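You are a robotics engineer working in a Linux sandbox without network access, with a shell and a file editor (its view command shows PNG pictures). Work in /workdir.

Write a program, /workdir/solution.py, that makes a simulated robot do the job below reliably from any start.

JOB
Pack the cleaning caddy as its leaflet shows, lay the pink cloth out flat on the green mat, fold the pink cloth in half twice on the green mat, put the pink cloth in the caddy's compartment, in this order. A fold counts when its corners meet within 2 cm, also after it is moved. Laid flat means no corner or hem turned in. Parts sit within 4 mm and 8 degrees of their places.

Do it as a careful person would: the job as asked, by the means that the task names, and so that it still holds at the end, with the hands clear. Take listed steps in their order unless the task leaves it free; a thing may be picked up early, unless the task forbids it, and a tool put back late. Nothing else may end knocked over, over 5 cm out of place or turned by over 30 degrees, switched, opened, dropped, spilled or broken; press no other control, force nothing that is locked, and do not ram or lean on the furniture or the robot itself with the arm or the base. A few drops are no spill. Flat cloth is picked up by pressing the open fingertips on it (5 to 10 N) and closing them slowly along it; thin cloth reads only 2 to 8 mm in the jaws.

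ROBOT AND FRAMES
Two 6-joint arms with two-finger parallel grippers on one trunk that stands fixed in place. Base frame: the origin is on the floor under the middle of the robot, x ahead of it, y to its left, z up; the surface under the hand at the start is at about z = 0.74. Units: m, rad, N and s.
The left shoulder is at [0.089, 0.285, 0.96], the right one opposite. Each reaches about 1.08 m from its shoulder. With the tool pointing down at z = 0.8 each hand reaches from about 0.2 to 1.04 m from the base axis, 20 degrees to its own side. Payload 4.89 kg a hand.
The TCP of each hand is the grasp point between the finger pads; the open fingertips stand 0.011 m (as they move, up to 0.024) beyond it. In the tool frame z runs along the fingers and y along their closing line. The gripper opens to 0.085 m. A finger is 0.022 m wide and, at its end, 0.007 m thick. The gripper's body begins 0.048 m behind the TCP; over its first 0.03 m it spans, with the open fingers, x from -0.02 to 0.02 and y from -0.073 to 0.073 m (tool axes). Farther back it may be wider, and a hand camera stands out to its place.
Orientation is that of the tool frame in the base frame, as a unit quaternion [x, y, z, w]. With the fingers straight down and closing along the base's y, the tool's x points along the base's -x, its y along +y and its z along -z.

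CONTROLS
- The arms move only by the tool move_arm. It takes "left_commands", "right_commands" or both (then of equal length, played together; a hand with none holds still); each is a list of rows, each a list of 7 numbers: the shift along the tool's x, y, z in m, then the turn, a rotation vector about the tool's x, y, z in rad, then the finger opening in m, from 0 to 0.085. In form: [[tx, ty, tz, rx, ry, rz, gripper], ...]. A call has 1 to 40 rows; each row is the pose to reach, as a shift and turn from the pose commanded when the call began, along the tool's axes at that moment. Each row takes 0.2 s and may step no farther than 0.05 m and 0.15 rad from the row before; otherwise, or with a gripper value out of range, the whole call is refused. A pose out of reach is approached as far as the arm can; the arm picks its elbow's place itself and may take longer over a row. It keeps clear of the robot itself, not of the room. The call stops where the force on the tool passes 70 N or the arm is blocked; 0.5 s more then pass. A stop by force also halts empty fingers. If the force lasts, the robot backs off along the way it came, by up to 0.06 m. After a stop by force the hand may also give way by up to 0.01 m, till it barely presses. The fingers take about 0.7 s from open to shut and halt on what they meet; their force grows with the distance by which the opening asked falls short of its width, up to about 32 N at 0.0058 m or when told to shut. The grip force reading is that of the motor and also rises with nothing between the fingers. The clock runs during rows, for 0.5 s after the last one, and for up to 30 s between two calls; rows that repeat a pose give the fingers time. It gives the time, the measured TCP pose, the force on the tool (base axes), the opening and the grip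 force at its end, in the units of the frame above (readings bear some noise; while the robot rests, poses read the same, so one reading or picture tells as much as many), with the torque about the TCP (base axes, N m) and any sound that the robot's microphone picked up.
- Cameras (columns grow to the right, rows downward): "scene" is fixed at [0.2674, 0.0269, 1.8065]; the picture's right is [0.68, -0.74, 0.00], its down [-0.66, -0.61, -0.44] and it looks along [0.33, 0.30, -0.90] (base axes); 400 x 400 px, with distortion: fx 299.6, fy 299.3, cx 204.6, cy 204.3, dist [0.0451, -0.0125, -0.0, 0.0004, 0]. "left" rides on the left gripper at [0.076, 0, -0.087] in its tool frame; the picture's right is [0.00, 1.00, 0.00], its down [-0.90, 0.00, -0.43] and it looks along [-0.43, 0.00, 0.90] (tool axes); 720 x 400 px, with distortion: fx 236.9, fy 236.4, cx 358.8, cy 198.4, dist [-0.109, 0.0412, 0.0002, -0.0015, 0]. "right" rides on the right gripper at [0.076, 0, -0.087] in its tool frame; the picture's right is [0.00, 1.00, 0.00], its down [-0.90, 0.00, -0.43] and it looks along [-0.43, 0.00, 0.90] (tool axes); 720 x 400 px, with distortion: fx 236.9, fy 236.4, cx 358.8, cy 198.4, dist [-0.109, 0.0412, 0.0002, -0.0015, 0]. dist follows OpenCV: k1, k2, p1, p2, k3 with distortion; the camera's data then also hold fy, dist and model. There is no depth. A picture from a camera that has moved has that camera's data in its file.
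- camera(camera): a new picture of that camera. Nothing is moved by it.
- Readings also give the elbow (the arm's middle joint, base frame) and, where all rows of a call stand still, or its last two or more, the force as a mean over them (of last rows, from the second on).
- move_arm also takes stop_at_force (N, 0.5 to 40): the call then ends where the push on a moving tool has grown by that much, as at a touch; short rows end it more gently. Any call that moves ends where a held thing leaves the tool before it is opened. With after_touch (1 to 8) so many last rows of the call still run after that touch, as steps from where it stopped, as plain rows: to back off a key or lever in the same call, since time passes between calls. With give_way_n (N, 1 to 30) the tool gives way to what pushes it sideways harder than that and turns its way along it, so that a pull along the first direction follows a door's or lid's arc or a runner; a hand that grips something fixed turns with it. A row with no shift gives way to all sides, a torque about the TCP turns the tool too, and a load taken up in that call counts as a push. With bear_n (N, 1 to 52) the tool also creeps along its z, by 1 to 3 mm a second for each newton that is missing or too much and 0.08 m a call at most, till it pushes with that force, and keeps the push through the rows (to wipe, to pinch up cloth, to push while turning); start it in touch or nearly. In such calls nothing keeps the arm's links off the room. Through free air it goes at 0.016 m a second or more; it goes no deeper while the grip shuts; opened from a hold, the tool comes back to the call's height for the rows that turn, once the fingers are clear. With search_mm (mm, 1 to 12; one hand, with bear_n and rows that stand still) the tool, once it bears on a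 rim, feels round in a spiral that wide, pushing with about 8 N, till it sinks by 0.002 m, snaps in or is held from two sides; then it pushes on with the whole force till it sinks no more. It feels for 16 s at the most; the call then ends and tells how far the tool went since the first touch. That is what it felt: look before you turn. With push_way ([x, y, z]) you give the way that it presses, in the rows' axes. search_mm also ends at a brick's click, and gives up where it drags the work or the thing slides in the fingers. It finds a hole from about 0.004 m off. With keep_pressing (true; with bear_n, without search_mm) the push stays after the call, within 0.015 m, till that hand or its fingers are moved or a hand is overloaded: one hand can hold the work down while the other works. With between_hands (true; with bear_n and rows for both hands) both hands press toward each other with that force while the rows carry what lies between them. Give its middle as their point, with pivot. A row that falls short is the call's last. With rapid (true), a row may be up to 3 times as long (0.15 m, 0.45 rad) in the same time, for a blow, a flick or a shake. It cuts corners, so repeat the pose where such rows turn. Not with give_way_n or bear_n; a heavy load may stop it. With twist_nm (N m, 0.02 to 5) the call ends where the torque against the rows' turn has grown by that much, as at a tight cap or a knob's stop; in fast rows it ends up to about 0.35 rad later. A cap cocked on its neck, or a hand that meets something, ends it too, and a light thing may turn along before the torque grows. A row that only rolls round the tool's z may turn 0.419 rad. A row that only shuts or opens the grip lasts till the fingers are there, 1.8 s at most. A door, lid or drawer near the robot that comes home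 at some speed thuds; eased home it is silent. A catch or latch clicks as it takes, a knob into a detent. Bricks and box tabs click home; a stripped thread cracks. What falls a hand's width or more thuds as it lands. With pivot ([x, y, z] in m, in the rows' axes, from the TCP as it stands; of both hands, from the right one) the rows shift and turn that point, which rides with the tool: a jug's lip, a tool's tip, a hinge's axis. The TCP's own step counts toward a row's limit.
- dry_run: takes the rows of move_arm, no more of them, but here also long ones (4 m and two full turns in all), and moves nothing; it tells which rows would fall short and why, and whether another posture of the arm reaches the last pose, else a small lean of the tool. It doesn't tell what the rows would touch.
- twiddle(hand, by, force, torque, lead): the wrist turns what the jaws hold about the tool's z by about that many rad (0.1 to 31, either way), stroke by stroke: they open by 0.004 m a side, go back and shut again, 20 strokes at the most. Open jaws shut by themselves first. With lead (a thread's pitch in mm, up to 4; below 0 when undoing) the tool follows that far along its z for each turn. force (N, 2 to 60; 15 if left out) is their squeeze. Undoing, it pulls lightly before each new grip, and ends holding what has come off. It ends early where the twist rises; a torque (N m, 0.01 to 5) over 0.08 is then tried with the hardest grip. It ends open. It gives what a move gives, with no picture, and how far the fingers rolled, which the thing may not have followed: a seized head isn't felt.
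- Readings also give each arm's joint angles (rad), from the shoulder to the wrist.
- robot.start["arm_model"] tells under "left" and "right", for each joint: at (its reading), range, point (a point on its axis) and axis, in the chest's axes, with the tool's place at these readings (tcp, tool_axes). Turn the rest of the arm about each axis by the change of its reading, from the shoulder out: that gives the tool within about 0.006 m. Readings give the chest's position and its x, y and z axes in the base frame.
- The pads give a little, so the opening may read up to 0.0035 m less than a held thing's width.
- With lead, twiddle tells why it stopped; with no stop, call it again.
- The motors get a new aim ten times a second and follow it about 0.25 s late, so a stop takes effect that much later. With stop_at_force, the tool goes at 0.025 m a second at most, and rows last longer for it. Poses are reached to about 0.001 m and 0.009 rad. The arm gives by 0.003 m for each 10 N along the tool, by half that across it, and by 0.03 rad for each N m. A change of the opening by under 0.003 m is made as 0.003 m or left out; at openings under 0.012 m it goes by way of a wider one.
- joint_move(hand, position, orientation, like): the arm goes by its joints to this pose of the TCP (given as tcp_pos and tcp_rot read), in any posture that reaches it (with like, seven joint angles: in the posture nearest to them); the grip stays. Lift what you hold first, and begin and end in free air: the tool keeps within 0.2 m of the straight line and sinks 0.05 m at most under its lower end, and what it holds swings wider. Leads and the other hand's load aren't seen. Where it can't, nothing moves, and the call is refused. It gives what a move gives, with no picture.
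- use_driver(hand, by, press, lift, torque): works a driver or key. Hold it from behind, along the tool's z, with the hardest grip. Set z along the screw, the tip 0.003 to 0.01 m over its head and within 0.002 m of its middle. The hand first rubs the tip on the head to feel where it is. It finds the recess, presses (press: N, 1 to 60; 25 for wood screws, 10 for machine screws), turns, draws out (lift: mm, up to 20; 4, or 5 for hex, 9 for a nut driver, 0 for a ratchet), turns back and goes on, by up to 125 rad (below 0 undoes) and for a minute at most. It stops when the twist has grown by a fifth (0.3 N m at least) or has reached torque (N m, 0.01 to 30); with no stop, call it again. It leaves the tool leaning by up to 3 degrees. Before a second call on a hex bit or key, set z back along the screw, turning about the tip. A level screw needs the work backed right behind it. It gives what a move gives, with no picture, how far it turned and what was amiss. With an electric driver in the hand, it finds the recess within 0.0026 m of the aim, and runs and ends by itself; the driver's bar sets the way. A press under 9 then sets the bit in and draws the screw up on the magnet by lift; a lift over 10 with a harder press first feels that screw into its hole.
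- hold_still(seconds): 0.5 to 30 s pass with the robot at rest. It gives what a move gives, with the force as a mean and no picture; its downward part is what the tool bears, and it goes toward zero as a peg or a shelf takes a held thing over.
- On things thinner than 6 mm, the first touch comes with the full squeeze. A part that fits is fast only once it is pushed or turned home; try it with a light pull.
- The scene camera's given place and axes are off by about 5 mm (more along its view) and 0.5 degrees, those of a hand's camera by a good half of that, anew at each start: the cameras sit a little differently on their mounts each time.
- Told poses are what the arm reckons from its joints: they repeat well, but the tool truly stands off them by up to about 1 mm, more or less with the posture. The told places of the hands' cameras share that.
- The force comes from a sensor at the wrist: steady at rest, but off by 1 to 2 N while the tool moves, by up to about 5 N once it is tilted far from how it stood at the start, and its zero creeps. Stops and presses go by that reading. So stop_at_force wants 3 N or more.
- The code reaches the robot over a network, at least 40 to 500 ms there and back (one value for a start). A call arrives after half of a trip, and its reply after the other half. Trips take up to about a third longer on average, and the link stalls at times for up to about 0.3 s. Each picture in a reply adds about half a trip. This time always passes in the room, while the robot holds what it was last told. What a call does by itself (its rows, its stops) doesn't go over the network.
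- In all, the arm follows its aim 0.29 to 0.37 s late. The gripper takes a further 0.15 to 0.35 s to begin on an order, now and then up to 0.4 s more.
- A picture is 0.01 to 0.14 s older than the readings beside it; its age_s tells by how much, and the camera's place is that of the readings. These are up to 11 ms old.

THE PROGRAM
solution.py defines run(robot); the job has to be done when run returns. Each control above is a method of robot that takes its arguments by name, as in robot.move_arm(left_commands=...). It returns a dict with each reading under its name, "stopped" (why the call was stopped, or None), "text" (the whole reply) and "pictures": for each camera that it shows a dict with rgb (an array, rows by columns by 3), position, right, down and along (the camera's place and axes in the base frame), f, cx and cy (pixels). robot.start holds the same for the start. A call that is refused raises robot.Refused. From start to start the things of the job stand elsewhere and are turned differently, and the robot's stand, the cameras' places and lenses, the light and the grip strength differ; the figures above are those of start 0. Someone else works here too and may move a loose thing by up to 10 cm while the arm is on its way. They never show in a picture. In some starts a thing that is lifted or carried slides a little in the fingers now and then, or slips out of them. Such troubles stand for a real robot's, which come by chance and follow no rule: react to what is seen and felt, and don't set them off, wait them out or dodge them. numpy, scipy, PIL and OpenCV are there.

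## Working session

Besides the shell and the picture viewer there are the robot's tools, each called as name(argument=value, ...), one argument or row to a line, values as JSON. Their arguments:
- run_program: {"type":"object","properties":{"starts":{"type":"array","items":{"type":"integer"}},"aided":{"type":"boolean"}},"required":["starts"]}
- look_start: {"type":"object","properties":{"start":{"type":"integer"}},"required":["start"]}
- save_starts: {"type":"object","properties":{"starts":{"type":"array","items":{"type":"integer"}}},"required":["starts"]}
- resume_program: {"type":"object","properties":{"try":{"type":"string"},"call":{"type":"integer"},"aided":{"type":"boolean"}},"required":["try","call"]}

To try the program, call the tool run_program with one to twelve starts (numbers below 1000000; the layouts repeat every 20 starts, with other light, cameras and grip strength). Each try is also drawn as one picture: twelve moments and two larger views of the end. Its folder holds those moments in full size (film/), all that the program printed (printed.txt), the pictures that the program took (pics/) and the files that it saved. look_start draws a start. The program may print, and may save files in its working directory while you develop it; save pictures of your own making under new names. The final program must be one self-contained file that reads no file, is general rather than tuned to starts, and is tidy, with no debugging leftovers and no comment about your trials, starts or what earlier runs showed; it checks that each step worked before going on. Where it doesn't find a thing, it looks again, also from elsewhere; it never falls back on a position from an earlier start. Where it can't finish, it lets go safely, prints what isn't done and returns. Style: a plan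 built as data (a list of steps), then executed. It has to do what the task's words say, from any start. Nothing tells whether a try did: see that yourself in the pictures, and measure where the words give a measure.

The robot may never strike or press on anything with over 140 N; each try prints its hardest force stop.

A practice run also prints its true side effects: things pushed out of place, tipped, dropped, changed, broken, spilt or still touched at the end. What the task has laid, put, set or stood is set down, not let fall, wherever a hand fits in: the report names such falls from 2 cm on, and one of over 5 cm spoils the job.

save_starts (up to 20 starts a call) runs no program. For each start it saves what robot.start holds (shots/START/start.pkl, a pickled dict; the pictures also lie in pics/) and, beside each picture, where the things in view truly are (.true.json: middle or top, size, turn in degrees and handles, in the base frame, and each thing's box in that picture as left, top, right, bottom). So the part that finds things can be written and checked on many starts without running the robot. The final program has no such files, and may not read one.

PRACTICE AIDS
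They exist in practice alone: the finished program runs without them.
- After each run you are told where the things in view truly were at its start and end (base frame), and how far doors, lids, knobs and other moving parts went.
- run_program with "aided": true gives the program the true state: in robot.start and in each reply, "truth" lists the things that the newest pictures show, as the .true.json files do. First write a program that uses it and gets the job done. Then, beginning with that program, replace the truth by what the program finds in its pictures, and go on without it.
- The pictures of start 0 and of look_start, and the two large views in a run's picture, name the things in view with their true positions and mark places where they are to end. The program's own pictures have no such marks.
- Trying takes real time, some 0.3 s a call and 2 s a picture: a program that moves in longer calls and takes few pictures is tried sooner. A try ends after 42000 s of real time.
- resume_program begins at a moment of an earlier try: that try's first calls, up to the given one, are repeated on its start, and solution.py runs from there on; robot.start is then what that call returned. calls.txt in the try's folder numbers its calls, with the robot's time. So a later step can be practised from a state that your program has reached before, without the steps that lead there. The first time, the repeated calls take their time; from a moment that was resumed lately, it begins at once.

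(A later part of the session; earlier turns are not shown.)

```bash
cd /workdir; cat dev/g_pack.py dev/h_outline.py
```

```text
# ---------------------------------------------------------------- packing

Grasp = namedtuple('Grasp', 'position turn well_turn opening rise')
YAWS = np.radians(np.arange(-150, 151, 10))


def choose_grasp(bench, item):
    """The grip on the item, and the hand's turn that has it upright at its well, that leave the most room at both places."""
    shape, opening = bench.room.things[item.name], 2 * item.radius + 0.014
    slant = np.arccos(shape.axis[2])
    tipped = Rot.from_rotvec(slant * unit(np.cross(UP, shape.axis)))
    yaws = YAWS if slant < 0.2 else wrap(angle_of(shape.axis) + np.array([0, np.pi]))
    pitches = (0, -0.2, -0.35, -0.5, -0.65, -0.8, 0.2, 0.35, 0.5) if slant < 0.9 else (0.7, 0.8, 0.95, 0.55, -0.8, -0.95, -1.1)
    best = (-np.inf, None)
    for grip, pitch in itertools.product(item.grips, pitches):
        lean = slant - abs(pitch)
        depth = 0.02 if slant < 0.9 else min((item.radius - 0.002 - 0.011 * np.sin(lean)) / np.cos(lean), 0.02)
        poses, gaps = [], []
        for foot, tip, angles, width in ((shape.foot, tipped, yaws, opening), (bench.seat_of(item).foot, Rot.identity(), YAWS, opening - 0.006)):
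            turns = tip * Rot.concatenate([down(yaw, pitch) for yaw in angles])
            positions = foot + tip.apply(UP) * (grip - 0.02 + depth) - turns.apply(UP) * (tip_reach(2 * item.radius) - depth)
            low, high = [room_for(bench.rig, bench.room, 'left', positions + rise * UP, turns, width, skip=[item.name]) for rise in (0, 0.14)]
            poses.append((positions, turns))
            gaps.append(np.minimum(np.minimum(low, high), 0.012))
        least = np.minimum(gaps[0][:, None], gaps[1])
        score = (least + 0.3 * (gaps[0][:, None] + gaps[1]) - 0.0006 * np.abs(yaws[:, None] - YAWS)
                 - 0.0001 * np.abs(YAWS) - 0.003 * abs(pitch))
        i, j = np.unravel_index(np.argmax(score), score.shape)
        if score[i, j] > best[0] and least[i, j] > -0.01:
            (positions, turns), (_, well_turns) = poses
            best = score[i, j], Grasp(positions[i], turns[int(i)], well_turns[int(j)], opening, (item.height - grip + 0.07 - depth) * UP)
        if best[0] > 0.0185:
            break
    if best[1] is None:
        raise Trouble('no room to grip the %s' % item.name)
    return best[1]


def reach_round(bench, item, grasp):
    """Lowers the open fingers round the item. Tells whether they got there and it is seen between them."""
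    rig = bench.rig
    rig.go('left', grasp.position + grasp.rise - 0.015 * UP, grasp.turn)
    if not rig.go('left', grasp.position, grasp.turn, step=0.005, stop_at_force=8):
        view = bench.look()
        log('   between', round(agreement(view, item, bench.room.things[item.name]), 2))
        if bench.hidden(view, item.name) or agreement(view, item, bench.room.things[item.name]) > 0.5:
            return True
    rig.go('left', grasp.position + grasp.rise, grasp.turn, step=0.025)
    return False


def approach(bench, item):
    """Brings the open fingers round the standing item, following it if it has been moved, and returns the grasp."""
    things = bench.room.things
    for _ in range(3):
        if item.name not in things and bench.find_items([item.name]):
            break
        grasp, planned = choose_grasp(bench, item), things[item.name].foot
        travel(bench.rig, bench.room, 'left', grasp.position + grasp.rise, grasp.turn, grasp.opening)
        if item.name not in bench.note_items(bench.look()):
            del things[item.name]
            continue
        shift = things[item.name].foot - planned
        grasp = grasp._replace(position=grasp.position + shift)
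        if np.linalg.norm(shift) < 0.007 and reach_round(bench, item, grasp):
            return grasp
    raise Trouble('could not get the fingers round the %s' % item.name)


def approach_fallen(bench, item):
    """Brings the open fingers round the item, however it rests, and returns the grasp."""
    grasp = choose_grasp(bench, item)
    travel(bench.rig, bench.room, 'left', grasp.position + grasp.rise, grasp.turn, grasp.opening)
    if not reach_round(bench, item, grasp):
        raise Trouble('could not get the fingers round the %s' % item.name)
    return grasp


class Held:
    """An item in the left hand."""

    def __init__(self, rig, item, shape):
        self.rig, self.item, self.width = rig, item, rig.width('left')
        to_tool = rig.turn('left').inv()
        self.foot = to_tool.apply(shape.foot - rig.position('left')) * [1, 0, 1]
        heights = np.linspace(0.6 * item.radius, item.height - item.radius, 4)
        self.balls = self.foot + heights[:, None] * to_tool.apply(shape.axis), np.full(4, item.radius)

    def foot_z(self):
        return (self.rig.position('left') + self.rig.turn('left').apply(self.foot))[2]

    def tcp_for(self, xy, z, turn):
        return at(xy, z) - turn.apply(self.foot)

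    def check(self):
        if abs(self.rig.width('left') - self.width) > 0.0035:
            raise Trouble('the %s has slipped from the fingers' % self.item.name)


def push_into_well(bench, held, turn):
    """Lowers the item into its well, feeling for it where it meets the rim. Tells whether it went home."""
    rig, aim = bench.rig, bench.caddy.place(held.item.well)
    for attempt in range(4):
        rig.go('left', held.tcp_for(aim, Caddy.RIM_Z + 0.008, turn), turn, step=0.02)
        free = rig.force('left')
        if attempt == 3:
            rig.fingers(['left'], [rig.grip['left']] * 3, bear_n=12, search_mm=9, push_way=turn.inv().apply(-UP).tolist())
        else:
            rig.go('left', held.tcp_for(aim, Caddy.FLOOR_Z - 0.003, turn), turn, step=0.004, stop_at_force=8)
        if held.foot_z() > Caddy.FLOOR_Z + 0.003:
            rig.go('left', rig.position('left') - 0.003 * UP, rest=2)
            if (rig.force('left') - free)[2] < 3:
                rig.go('left', rig.position('left') - (held.foot_z() - Caddy.FLOOR_Z + 0.003) * UP, step=0.004, stop_at_force=10)
        held.check()
        if held.foot_z() < Caddy.FLOOR_Z + 0.01:
            return True
        aim = aim + 0.0015 * unit((rig.force('left') - free)[:2])
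    return False


def put_in_well(bench, item, grasp):
    """Grips the item that is between the fingers, carries it to its well and pushes it home."""
    rig, room = bench.rig, bench.room
    stood = room.things.pop(item.name)
    rig.fingers(['left'], [2 * item.radius - 0.007])
    if abs(rig.width('left') - 2 * item.radius + 0.002) > (0.005 if stood.axis[2] > 0.9 else 0.0065):
        rig.fingers(['left'], [grasp.opening])
        rig.go('left', grasp.position + grasp.rise, step=0.025)
        raise Trouble('the fingers have missed the %s' % item.name)
    held = Held(rig, item, stood)
    rig.go('left', grasp.position + 0.05 * UP, step=0.025)
    note_lifted(bench, item, held, grasp)
    held.check()

    def hover(z):
        position = held.tcp_for(bench.caddy.place(item.well), z, grasp.well_turn)
        travel(rig, room, 'left', position, grasp.well_turn, load=held.balls)
        held.check()

    hover(MAT_Z + 0.14)
    if not bench.note_caddy(bench.look()):
        if not any(bench.note_caddy(view) for view in bench.views(bench.caddy.middle, [((-0.03, 0.0), 1.0, 0.0, 0.0)], held.balls)):
            bench.find_caddy(held.balls)
        hover(MAT_Z + 0.14)
    seated = push_into_well(bench, held, grasp.well_turn)
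    if not seated:
        rig.go('left', rig.position('left') + 0.05 * UP, step=0.025)
        travel(rig, room, 'left', grasp.position + 0.03 * UP, grasp.turn, load=held.balls)
        rig.go('left', grasp.position - 0.004 * UP, step=0.004, stop_at_force=4)
    rig.fingers(['left'], [grasp.opening - 0.006])
    rig.go('left', rig.position('left') + grasp.rise, step=0.025)
    if not seated:
        raise Trouble('the %s does not go into its well' % item.name)
    seat = bench.seat_of(item)
    fit, shape = refit(bench.look(), item, seat, 0.002)
    log('   seated check', item.name, round(fit, 2), ((shape.foot - seat.foot) * 1000).round(1))
    if fit < 0.4 or np.linalg.norm(shape.foot - seat.foot) > 0.012:
        raise Trouble('the %s is not seen in its well' % item.name)


def pack(bench, item):
    """Packs one item. After a failed try it is sought anew, as it may have fallen anywhere, even into its well."""
    if item.name not in bench.tried:
        bench.tried.add(item.name)
        put_in_well(bench, item, approach(bench, item))
    else:
        bench.find_caddy()
        bench.find_fallen(item)
        shape = bench.room.things[item.name]
        if shape.axis[2] < 0.97 or np.linalg.norm(shape.foot - bench.seat_of(item).foot) > 0.006:
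            put_in_well(bench, item, approach_fallen(bench, item))
    bench.packed.add(item.name)
    bench.room.things[item.name] = bench.seat_of(item)


# ---------------------------------------------------------------- seeing the cloth

CLOTH = 0.294
DIAGONAL = 0.41
CLOTH_PAINT = (332, 20, 0.25)
Tip = namedtuple('Tip', 'xy out angle')


def cloth_mask(view, points):
    red, green = view.colour[..., 0], view.colour[..., 1]
    near = cv2.dilate((view.paint(*CLOTH_PAINT) * view.clear > 0.5).astype(np.uint8), np.ones((5, 5)))
    return ndimage.binary_opening(view.sample((red - green) / (red + green) * near, points) > 0.12, iterations=2)


class Outline:
    """The cloth's outline at some height, as points 2 mm apart, counter-clockwise."""

    def __init__(self, view, grid, mask, z):
        line = ndimage.gaussian_filter1d(grid.outline(mask), 1.5, axis=0, mode='wrap')
        line = np.r_[line, line[:1]]
        run = np.r_[0, np.cumsum(np.linalg.norm(np.diff(line, axis=0), axis=1))]
        self.line = np.stack([np.interp(np.arange(0, run[-1], 0.002), run, column) for column in line.T], 1)
        moments = cv2.moments((1000 * self.line).astype(np.float32))
        self.area = moments['m00'] / 1e6
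        self.middle = np.array([moments['m10'], moments['m01']]) / moments['m00'] / 1000
        beyond = self.line + 0.008 * np.array([unit(p - self.middle) for p in self.line])
        self.whole = view.sample(view.clear, np.c_[beyond, np.full(len(beyond), z)][None]).min() > 0.5

    def tips(self):
        """The outline's convex bends, and points along its plain stretches: where each points, and what angle it encloses."""
        def step(count):
            return np.roll(self.line, -count, 0)

        def enclosed(ahead, behind):
            return np.arctan2(cross2(ahead, behind), (ahead * behind).sum(1)) % (2 * np.pi)

        bend = enclosed(step(10) - self.line, step(-10) - self.line)
        ahead, behind = step(19) - step(3), step(-19) - step(-3)
        angle = enclosed(ahead, behind)
        peaks = (bend == ndimage.minimum_filter1d(bend, 17, mode='wrap')) & (bend < np.radians(152)) & (angle < np.radians(155))
        plain = ~ndimage.maximum_filter1d(peaks, 29, mode='wrap') & (np.arange(len(peaks)) % 12 == 0) & (angle < np.radians(195))
        return [Tip(self.line[i], heading(angle_of(ahead[i]) + angle[i] / 2 + np.pi), angle[i]) for i in np.flatnonzero(peaks | plain)]

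    def frame(self):
        """The corners of the four-sided figure that fits the outline, and how far the two stray from each other."""
        corners = cv2.boxPoints(cv2.minAreaRect((1000 * self.line).astype(np.float32))).astype(float) / 1000
        if cross2(corners[1] - corners[0], corners[2] - corners[1]) < 0:
            corners = corners[::-1]
        for _ in range(2):
            borders = np.linspace(corners, np.roll(corners, -1, 0), 60)
            side = np.linalg.norm(self.line[:, None, None] - borders, axis=-1).min(1).argmin(1)
            if np.bincount(side, minlength=4).min() < 8:
                return corners, np.inf
            lines = [cv2.fitLine((1000 * self.line[side == k][3:-3]).astype(np.float32), cv2.DIST_HUBER, 0, 0.01, 0.01).reshape(2, 2)
                     for k in range(4)]
            corners = np.array([p + d * cross2(q - p, e) / (cross2(d, e) + 1e-9)
                                for (d, p), (e, q) in zip(lines[-1:] + lines, lines)], float) / 1000
        borders = np.linspace(corners, np.roll(corners, -1, 0), 100).reshape(-1, 2)
        gaps = np.linalg.norm(self.line[:, None] - borders, axis=-1)
        return corners, max(gaps.min(0).max(), gaps.min(1).max())

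    def corners(self):
        """The outermost points toward the frame's corners."""
        frame, _ = self.frame()
        return self.line[np.argmax(self.line @ (frame - np.roll(frame, 2, 0)).T, axis=0)]

    def nearest(self, xy):
        return self.line[np.argmin(np.linalg.norm(self.line - xy, axis=1))]


def spot_cloth(view, z=MAT_Z + 0.003):
    grid = Grid(view.on_level(view.centre, z)[0], 0.42, 0.001)
    mask = cloth_mask(view, grid.points(z))
    if mask.sum() * grid.cell ** 2 < 0.005:
        return None
    return Outline(view, grid, mask, z)


def free_width(view, front, left):
    """Where the free stretch of mat that begins at `left` ends on the right."""
    grid = Grid((front + 0.19, left - 0.38), np.array([0.17, 0.18]), 0.002)
    points = grid.points(MAT_Z)
    free = (view.sample(view.paint(146, 28, 0.13), points) > 0.5) | ndimage.binary_dilation(cloth_mask(view, points), iterations=8)
    taken = ndimage.binary_opening(~free & (view.sample(view.clear, points) > 0.9), iterations=2).any(0)
    return np.max(grid.xy[0, taken, 1], initial=grid.low[1])
```

```bash
cd /workdir; cat dev/i_cloth.py
```

```text
# ---------------------------------------------------------------- handling the cloth

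Spot = namedtuple('Spot', 'xy out flip opening')
Spot.yaw = property(lambda spot: wrap(angle_of(spot.out) + spot.flip))
Release = namedtuple('Release', 'xy belief')


class Zone:
    """The free part of the mat, in which the cloth is worked."""

    def __init__(self, front, back, right, left):
        self.front, self.back, self.right, self.left = front, back, right, left
        self.middle = np.array([front + 0.18, (right + left) / 2])


def tip_pose(rig, hand, tip, turn, opening=0.0):
    """The way point that has the fingertips at `tip`, with the tool leaned outward as far as the reach needs."""
    out = unit(at(tip[:2] - rig.arms[hand].points[0, :2], 0))
    turns = Rot.from_rotvec(np.arange(0, 0.9, 0.06)[:, None] * np.cross(out, UP)) * turn
    positions = tip - turns.apply(UP) * tip_reach(opening)
    best = int(np.argmax(rig.arms[hand].solve(positions + 0.008 * out, turns)[1]))
    return positions[best], turns[best], opening


def tip_of(rig, hand):
    return rig.position(hand) + rig.turn(hand).apply(UP) * tip_reach(rig.width(hand))


def leeway(bench, ways):
    """The least gap, to the room or between the arms, along these ways; negative if they leave the reach."""
    rig = bench.rig
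    count = len(next(iter(ways.values())))
    poses = rig.trace({hand: ways.get(hand, [(rig.position(hand), None, None)] * count) for hand in HANDS}, step=0.06, spin=0.25)
    balls, gaps = [], []
    for hand, way in poses.items():
        centres, radii, reached = body_balls(rig, hand, np.array([p for p, _, _ in way[1:]]),
                                             Rot.concatenate([r for _, r, _ in way[1:]]), 0.04)
        balls.append((centres, radii))
        gaps.append(np.where(reached, bench.room.clearance(centres, radii) + 0.008, -1.0).min())
    (left, left_radii), (right, right_radii) = balls
    return min(*gaps, (np.linalg.norm(left[:, :, None] - right[:, None], axis=-1) - left_radii[:, None] - right_radii).min())


def wrist_allows(hand, *yaws):
    return all(-2.9 < SIDE[hand] * yaw < 2.45 for yaw in yaws)


def aside(bench, hand):
    """Where a hand waits, out of the other's way and view."""
    zone = bench.zone
    return at((min(zone.front - 0.04, 0.42), zone.left + 0.22 if hand == 'left' else zone.right - 0.1), 1.06), down(), OPEN


def raised(rig, hand, z=0.9):
    return at(rig.position(hand), max(rig.position(hand)[2], z)), None, None


def part_hands(bench, ways):
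    """Raises both hands and leads them along these ways, by way of their waiting places if they would meet otherwise."""
    rig = bench.rig
    lifted = {hand: [raised(rig, hand, 0.87)] for hand in HANDS}
    apart = {hand: [(at(np.array([way[0][0][0], aside(bench, hand)[0][1] - SIDE[hand] * 0.08]), way[0][0][2] + 0.08), None, None)]
             for hand, way in lifted.items()}
    options = [{hand: lifted[hand] + detour[hand] + ways[hand] for hand in HANDS}
               for detour in (dict(left=[], right=[]), dict(left=lifted['left'], right=ways['right'][:1]), apart)]
    return rig.follow(next((option for option in options if leeway(bench, option) > -0.012), options[-1]))


def see_cloth(bench, above=None, height=0.3, z=MAT_Z + 0.003, yaw=0.0):
    """The cloth's whole outline: from straight `above` a point if one is given, else from over the zone."""
    rig, zone = bench.rig, bench.zone
    eyes = [] if above is None else [(above, height, down(yaw, -0.15))]
    eyes += [(zone.middle + shift, 0.46, down()) for shift in ((-0.07, 0), (0.05, 0), (-0.15, 0), (-0.07, 0.22), (-0.07, -0.15))]
    for xy, rise, turn in eyes:
        tcp = at(xy, MAT_Z + rise) - turn.apply(CAMERA)
        part_hands(bench, {'left': [tip_pose(rig, 'left', tcp + turn.apply(UP) * tip_reach(OPEN), turn, OPEN)], 'right': [aside(bench, 'right')]})
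        bench.view = bench.look()
        outline = spot_cloth(bench.view, z)
        record(bench, outline)
        if outline and outline.whole:
            return outline
    raise Trouble('the cloth is not to be seen whole')


def find_zone(bench):
    """Measures the free stretch of mat beside the caddy."""
    front, left = bench.corner[0], bench.caddy.place(Caddy.HALF * [[-1, -1], [1, -1]])[:, 1].min()
    back = min(bench.room.boards_x, front + 0.41)
    bench.zone = Zone(front, back, left - 0.46, left)
    see_cloth(bench)
    bench.zone = Zone(front, back, np.clip(free_width(bench.view, front, left), left - 0.5, left - 0.36), left)
    log('zone', vars(bench.zone))


def pinch_ways(bench, spots):
    """Way points down to just over the cloth; a hand that has no spot goes aside."""
    ways = {hand: [aside(bench, hand)] * 3 for hand in HANDS}
    for hand, spot in spots.items():
        ways[hand] = [(at(spot.xy - [back, 0], MAT_Z + rise + tip_reach(spot.opening)), down(spot.yaw), spot.opening)
                      for back, rise in ((0.03, 0.1), (0, 0.04), (0, 0.007))]
    return ways


def holding(rig, hands=HANDS, least=0.0012):
    return [hand for hand in hands if rig.grip[hand] == 0 and least < rig.width(hand) < 0.016]


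def let_go(rig, hands, opening=0.04):
    rig.fingers(hands, [opening])
    rig.follow({hand: [(rig.position(hand) - 0.07 * rig.turn(hand).apply(UP), None, None)] for hand in hands})


def pinch(bench, spots, least=0.00215):
    """Pinches the cloth up at these spots; a hand that gets no firm hold tries again a little farther in."""
    rig, empty = bench.rig, dict(spots)
    bench.spots = spots
    stopped = rig.follow(pinch_ways(bench, spots))
    for attempt in range(4):
        if stopped:
            break
        rig.send({hand: [[0, 0, 0, 0, 0, 0, opening] for opening in [spot.opening] * 2 + list(np.linspace(spot.opening, 0.012, 4)) + [0, 0]]
                  for hand, spot in empty.items()}, bear_n=7)
        note_pinch(bench, empty, attempt)
        empty = {hand: spot._replace(xy=spot.xy - 0.004 * spot.out, opening=spot.opening + 0.005)
                 for hand, spot in empty.items() if not holding(rig, [hand], least)}
        if not empty:
            return
        rig.fingers(list(empty), [0.015])
        rig.follow({hand: [(rig.position(hand) + 0.025 * UP, None, None)] for hand in empty})
        stopped = rig.follow({hand: pinch_ways(bench, empty)[hand][1:] for hand in empty}, rest=2)
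    let_go(rig, list(spots))
    raise Trouble('the fingers have missed the cloth')


def carry(rig, ways, **options):
    """Moves the hands that hold the cloth, and checks that they still hold it."""
    stopped = rig.follow(ways, **options)
    if len(holding(rig, ways)) < len(ways):
        raise Trouble('the cloth has slipped from the fingers')
    if stopped and 'stop_at_force' not in options:
        raise Trouble(stopped)


def laying_way(rig, hand, end, way, yaw, stations):
    """Way points along `way` to `end`; each station tells how far back and how high the fingertips are, and how the tool leans."""
    axis = np.cross(UP, at(way, 0))
    return [tip_pose(rig, hand, at(end - back * way, MAT_Z + rise), Rot.from_rotvec(lean * axis) * down(yaw))
            for back, rise, lean in stations]


def dragging(length, run):
    """Stations that sweep the lower end of a cloth, hanging `length` low, back along the mat and draw the rest out after it."""
    return (run, length + 0.025, 0), (run - 0.1, length - 0.035, 0), (0, 0.007, 0)


def trail(bench, hand):
    """Lets the cloth hang from the hand that holds it and trails it out across the zone. Returns where it was let go."""
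    rig, zone, plans = bench.rig, bench.zone, []
    ends = np.array([[zone.front + 0.06, zone.left + 0.01], [zone.back - 0.04, zone.right + 0.07]])
    here, yaw_now = tip_of(rig, hand), yaw_of(rig.turn(hand))
    for start, end in (ends, ends[::-1]):
        yaw = wrap(angle_of(end - start) + bench.spots[hand].flip)
        way = [tip_pose(rig, hand, at(here + share * (at(zone.middle, 0) - here), max(here[2], MAT_Z + rise)),
                        down(yaw_now + share * (yaw - yaw_now))) for share, rise in ((0, 0.05), (0.9, 0.37))]
        way += laying_way(rig, hand, end, unit(end - start), yaw, dragging(0.375, np.linalg.norm(end - start)))
        gap = leeway(bench, {hand: way, OTHER[hand]: [aside(bench, OTHER[hand])] * len(way)})
        plans.append((min(gap, 0.005) + wrist_allows(hand, yaw) - 0.001 * abs(yaw - yaw_now), way, end))
    _, way, end = max(plans, key=lambda plan: plan[0])
    log('   lanes', [round(p[0], 4) for p in plans])
    carry(rig, {hand: way[:3]}, step=0.04, rest=5)
    note_hang(bench, [hand])
    carry(rig, {hand: way[3:]}, step=0.03)
    show(bench, 'laid')
    let_go(rig, [hand])
    return {hand: end}


def lay_down(bench):
    """Frees the hands after a mishap; what one still holds of the cloth is trailed out. Returns where that was let go."""
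    rig = bench.rig
    kept = holding(rig)[:1]
    free = [hand for hand in HANDS if hand not in kept]
    rig.fingers(free, [0.04])
    rig.follow({hand: [raised(rig, hand), aside(bench, hand)] for hand in free})
    try:
        return trail(bench, *kept) if kept else {}
    except Trouble:
        let_go(rig, kept)
        return {}


# ---------------------------------------------------------------- laying the cloth flat

def spot_at(tip, flip):
    """Where and how to pinch the cloth at a tip of its outline."""
    return Spot(tip.xy - np.interp(np.degrees(tip.angle), [50, 75, 100, 140], [0.026, 0.023, 0.023, 0.02]) * tip.out, tip.out, flip, 0.04)


def plan_pick(bench, tip):
    """The spot at which one hand can best pinch the cloth by this tip, or None."""
    plans = []
    for hand, flip in itertools.product(HANDS, (0, np.pi)):
        spots = {hand: spot_at(tip, flip)}
        if wrist_allows(hand, spots[hand].yaw):
            gap = leeway(bench, pinch_ways(bench, spots))
            if gap > 0:
                plans.append((min(gap, 0.01) - 0.002 * abs(spots[hand].yaw), spots))
    return max(plans, key=lambda plan: plan[0])[1:] if plans else None


def pick_and_trail(bench, spots):
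    pinch(bench, spots)
    return trail(bench, *spots)


def plan_spread(bench, outline, first, second):
    """How both hands can lift the cloth by these two tips and turn it to face the robot, or None."""
    rig, zone, plans = bench.rig, bench.zone, []
    for tips in (dict(zip(HANDS, pair)) for pair in ((first, second), (second, first))):
        places = {hand: spot_at(tips[hand], 0).xy for hand in HANDS}
        chord, middle = places['left'] - places['right'], (places['left'] + places['right']) / 2
        swing, span = wrap(np.pi / 2 - angle_of(chord)), max(np.linalg.norm(chord) - 0.03, 0.17)
        way = np.sign(cross2(chord, outline.middle - middle))
        if abs(swing) > 2.0:
            continue
        for flips in itertools.product((0, np.pi), repeat=2):
            spots = {hand: spot_at(tips[hand], flip) for hand, flip in zip(HANDS, flips)}
            yaws = {hand: spots[hand].yaw + swing + wrap(SIDE[hand] * (2 - way) * np.pi / 4 - angle_of(tips[hand].out) - swing)
                    for hand in HANDS}
            if not all(wrist_allows(hand, spots[hand].yaw, yaws[hand]) for hand in HANDS):
                continue
            ways, lift = pinch_ways(bench, spots), {hand: [] for hand in HANDS}
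            for hand, (share, rise) in itertools.product(HANDS, ((0, 0.05), (0.25, 0.15), (0.6, 0.26), (1, 0.33))):
                xy = (middle + share * (zone.middle - [0.03 * way, 0] - middle)
                      + SIDE[hand] * heading(angle_of(chord) + share * swing) * (span + (0.02 if not share else 0)) / 2)
                lift[hand].append(tip_pose(rig, hand, at(xy, MAT_Z + rise), down(spots[hand].yaw + share * (yaws[hand] - spots[hand].yaw))))
            gap = leeway(bench, {hand: ways[hand] + lift[hand] for hand in HANDS})
            if gap > 0:
                effort = abs(swing) - 2 * way + 0.5 * sum(abs(spots[hand].yaw) + abs(yaws[hand]) for hand in HANDS)
                plans.append((min(gap, 0.01) - 0.002 * effort, spots, lift, yaws, way))
    return max(plans, key=lambda plan: plan[0])[1:] if plans else None


def spread(bench, spots, lift, yaws, way):
    """Holds the cloth up taut between both hands and draws it out on the mat. Returns where it was let go.

    Going forward it is drawn over the bench's front edge, which turns out whatever is tucked under.
    """
    rig, zone = bench.rig, bench.zone
    pinch(bench, spots)
    carry(rig, lift, step=0.04)
    carry(rig, {hand: [(np.array([x, zone.middle[1] + SIDE[hand] * 0.185, z]), None, None)]
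                for hand in HANDS for x, _, z in [rig.position(hand)]}, step=0.0025, stop_at_force=4)
    span = np.linalg.norm(tip_of(rig, 'left') - tip_of(rig, 'right'))
    log('   span %.3f way %d' % (span, way))
    if span > 0.35:
        raise Trouble('the hands hold opposite corners')
    start, end = (zone.front - 0.07, zone.front + 0.33) if way > 0 else (zone.back + 0.04, zone.front + 0.05)
    ends = {hand: np.array([end, zone.middle[1] + SIDE[hand] * (span / 2 - 0.004)]) for hand in HANDS}
    stations = dragging(np.interp(span, [0.27, 0.3], [0.255, 0.235]), abs(end - start))
    if way > 0:
        stations = stations[0], (end - start, 0.11, 0), (end - start - 0.11, 0.06, 0), stations[-1]
    lay = {hand: laying_way(rig, hand, ends[hand], np.array([way, 0]), yaws[hand], stations) for hand in HANDS}
    log('   lay leeway %.4f' % leeway(bench, lay))
    carry(rig, {hand: lay[hand][:1] for hand in HANDS}, step=0.025, rest=5)
    note_hang(bench, spots)
    carry(rig, {hand: lay[hand][1:] for hand in HANDS}, step=0.03)
    show(bench, 'laid')
    let_go(rig, HANDS)
    return ends


def plan_shove(bench, outline):
    """How one hand can press on the middle of a cloth that lies off the middle of the zone, or None."""
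    if np.linalg.norm(outline.middle - bench.zone.middle) > 0.06:
        return plan_pick(bench, Tip(outline.middle + [0.01, 0], heading(0), np.pi))
    return None


def shove(bench, spots):
    """Slides the cloth to the middle of the zone under the fingertips."""
    rig, (hand,) = bench.rig, spots
    ways = pinch_ways(bench, spots)
    rig.follow({each: way[:2] for each, way in ways.items()})
    rig.go(hand, ways[hand][2][0] - 0.006 * UP, step=0.005, stop_at_force=3)
    rig.go(hand, at(bench.zone.middle - [0.03, 0], rig.position(hand)[2]), step=0.02, bear_n=5)
    let_go(rig, [hand])
    return {}


def plan_smooth(bench, outline):
    """Strokes, each of both hands away from each other, across the lines along which the cloth falls short."""
    corners = outline.corners()
    edges = [outline.nearest(xy) for xy in (corners + np.roll(corners, -1, 0)) / 2]
    strokes = []
    for ends, full, inset in [(edges[k::2], CLOTH, 0.022) for k in (0, 1)] + [(corners[k::2], DIAGONAL, 0.04) for k in (0, 1)]:
        lack, out, plans = full - np.linalg.norm(ends[0] - ends[1]), unit(ends[0] - ends[1]), []
        for hands, flips in itertools.product((HANDS, HANDS[::-1]) if 0.007 < lack < 0.055 else (), itertools.product((0, np.pi), repeat=2)):
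            spots = {hand: Spot(end - inset * side * out, side * out, flip, 0.03) for hand, end, side, flip in zip(hands, ends, (1, -1), flips)}
            if all(wrist_allows(hand, spot.yaw) for hand, spot in spots.items()):
                gap = leeway(bench, pinch_ways(bench, spots))
                plans += [(min(gap, 0.01) - 0.002 * sum(abs(spot.yaw) for spot in spots.values()), spots)] if gap > 0 else []
        log('   stroke lack %.3f' % lack, len(plans))
        if plans:
            strokes.append((max(plans, key=lambda plan: plan[0])[1], lack / 2 + 0.012))
    return (strokes,) if strokes else None


def smooth(bench, strokes):
    """Draws the rucks out of a cloth that is nearly flat, under the fingertips."""
    rig = bench.rig
    for spots, length in strokes:
        part_hands(bench, pinch_ways(bench, spots))
        rig.follow({hand: [(rig.position(hand) + at(share * length * spot.out, 0), None, None) for share in (0, 0, 0, 1, 1)]
                    for hand, spot in spots.items()}, step=0.008, bear_n=4)
        show(bench, 'stroked')
    return {}


def shortfalls(corners):
    """For each corner, by how much its distances to the other three fall short of the flat cloth's."""
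    return sum(np.maximum(full - np.linalg.norm(corners - np.roll(corners, k, 0), axis=1), 0) for k, full in ((1, CLOTH), (2, DIAGONAL), (3, CLOTH)))


def flatness(outline):
    """By how much the outline misses that of the flat cloth, at its worst."""
    frame, stray = outline.frame()
    sides = np.linalg.norm(frame - np.roll(frame, 1, 0), axis=1)
    log('   flat? sides', sides.round(3), 'stray %.3f area %.3f' % (stray, outline.area / CLOTH ** 2), shortfalls(outline.corners()).round(3))
    return max(1.25 * stray, np.abs(sides - CLOTH).max(), CLOTH - outline.area / CLOTH)


def corner_beliefs(outline, tips, releases):
    """How surely each tip is one of the cloth's own corners: by its shape, and by how the cloth last hung."""
    places, angles = np.array([tip.xy for tip in tips]), np.degrees([tip.angle for tip in tips])
    beliefs = np.interp(np.linalg.norm(places - outline.middle, axis=1), [0.08, 0.17], [0.4, 0.75])
    if outline.area > 0.78 * CLOTH ** 2:
        corners = outline.corners()
        lacks = shortfalls(corners)
        distances = np.linalg.norm(places[:, None] - corners, axis=-1)
        beliefs = np.interp(lacks - lacks.min(), [0, 0.08], [0.95, 0.45])[distances.argmin(1)] * np.where(distances.min(1) < 0.025, 1, 0.2)
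    elif releases:
        offsets, single = places - releases[0].xy, len(releases) == 1
        drops = np.linalg.norm(offsets, axis=1) if single else np.abs(cross2(unit(releases[1].xy - releases[0].xy), offsets))
        beliefs += np.interp(drops.max() - drops, [0.025, 0.06], [1, 0]) * np.interp(drops, [0.17, 0.24], [0, 1]) * (0.95 - beliefs)
        for release in releases:
            near = np.linalg.norm(places - release.xy, axis=1) < 0.05
            beliefs[near] = np.interp(drops.max(), [0.3, 0.345], [0.2, 0.9]) if single else 0.3 + 0.45 * release.belief
    return beliefs * np.interp(angles, [55, 80, 96, 106, 125, 150], [0.85, 1, 1, 0.5, 0.15, 0])


def spread_worth(outline, first, second, belief, other_belief):
    """The chance of a gain from lifting the cloth by a believed corner and a second point of the outline."""
    chord, share = second.xy - first.xy, outline.area / CLOTH ** 2
    span = np.linalg.norm(chord)
    longest = outline.line[np.argmax(np.linalg.norm(outline.line - first.xy, axis=1))] - first.xy
    diagonal = unit(longest) if np.linalg.norm(longest) > 0.34 else -first.out
    slant, other_slant = np.degrees(np.arccos(np.clip([unit(chord) @ diagonal, unit(chord) @ second.out], -1, 1)))
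    neighbour = (other_belief * np.interp(span, [0.245, 0.278, 0.305, 0.32], [0, 1, 1, 0]) * np.interp(share, [0.45, 0.62], [0.4, 1])
                 * np.interp([slant, other_slant], [15, 33, 57, 75], [0, 1, 1, 0]).prod())
    flank = (np.interp(span, [0.18, 0.25, 0.325, 0.35], [0, 0.55, 0.55, 0]) * np.interp(slant, [5, 16, 35, 55, 70], [0, 0.8, 1, 1, 0])
             * np.interp(np.degrees(second.angle), [140, 175], [1, 0.9]) * np.interp(np.linalg.norm(longest), [0.3, 0.345], [0.4, 1])
             * np.interp(share, [0.6, 0.75], [1, 0.6]))
    if 0.42 < share < 0.55 and slant > 40 and np.linalg.norm(longest) > 0.38:
        return 0.0
    backward = abs(angle_of(first.xy + chord / 2 - outline.middle)) > 1.95
    return belief * max(neighbour, flank) * (0.6 if backward and share > 0.78 else 1)


def next_move(bench, outline, releases, afresh):
    """The most promising move that the arms can make: its routine, its plan and the belief in each hand's tip."""
    tips = outline.tips()
    beliefs = corner_beliefs(outline, tips, releases)
    anchor = releases[0].xy if len(releases) == 1 else outline.middle
    remoteness = np.array([np.linalg.norm(tip.xy - anchor) for tip in tips])
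    choices = [(0.17 + 0.1 * beliefs[i] - 0.4 * (remoteness.max() - remoteness[i]) - 0.01 * tip.angle, (i,)) for i, tip in enumerate(tips)]
    if not afresh:
        choices += [(spread_worth(outline, tips[i], tips[j], beliefs[i], beliefs[j]), (i, j))
                    for i, j in itertools.permutations(range(len(tips)), 2)]
    for rank, (worth, taken) in enumerate(sorted(choices, reverse=True)):
        chosen = [tips[i] for i in taken]
        plan = plan_pick(bench, *chosen) if len(taken) == 1 else plan_spread(bench, outline, *chosen)
        if plan:
            note_choice(bench, tips, beliefs, taken, worth)
            held = {hand: beliefs[min(taken, key=lambda i: np.linalg.norm(tips[i].xy - spot.xy))] for hand, spot in plan[0].items()}
            return (pick_and_trail if len(taken) == 1 else spread), plan, held
        log('   no way for', taken, round(worth, 2))
        plan = plan_shove(bench, outline) if rank == (6 if outline.area > 0.78 * CLOTH ** 2 else 0) else None
        if plan:
            return shove, plan, {}
    raise Trouble('no part of the cloth is within reach')


def lay_flat(bench):
    """Lifts and lays the cloth till it lies flat: what hangs lowest is a corner, and two neighbouring corners open it."""
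    releases, idle, best, smoothed = [Release(xy, 0.5) for xy in bench.let_go_at.values()], 0, 0.0, 0
    for _ in range(ROUNDS):
        outline = bench.cloth = see_cloth(bench)
        if flatness(outline) < (0.008, 0.011, 0.015)[smoothed]:
            return
        nearly = outline.area > 0.8 * CLOTH ** 2 and outline.frame()[1] < 0.03 and smoothed < (2 if outline.area > 0.9 * CLOTH ** 2 else 1)
        routine, plan, held = smooth, nearly and plan_smooth(bench, outline), {}
        smoothed = smoothed + 1 if plan else 0
        if not plan:
            idle = 0 if outline.area > best + 0.004 else idle + 1
            best = max(best, outline.area)
            routine, plan, held = next_move(bench, outline, releases, idle >= (2 if best < 0.7 * CLOTH ** 2 else 4))
        log('   MOVE', routine.__name__)
        try:
            places = routine(bench, *plan)
        except Trouble as trouble:
            log('TROUBLE', trouble)
            places = lay_down(bench)
        releases = [Release(xy, held.get(hand, 0.5)) for hand, xy in places.items()]
        if len(places) < 2 and not smoothed:
            best = 0.0
    raise Trouble('the cloth does not come to lie flat')
```

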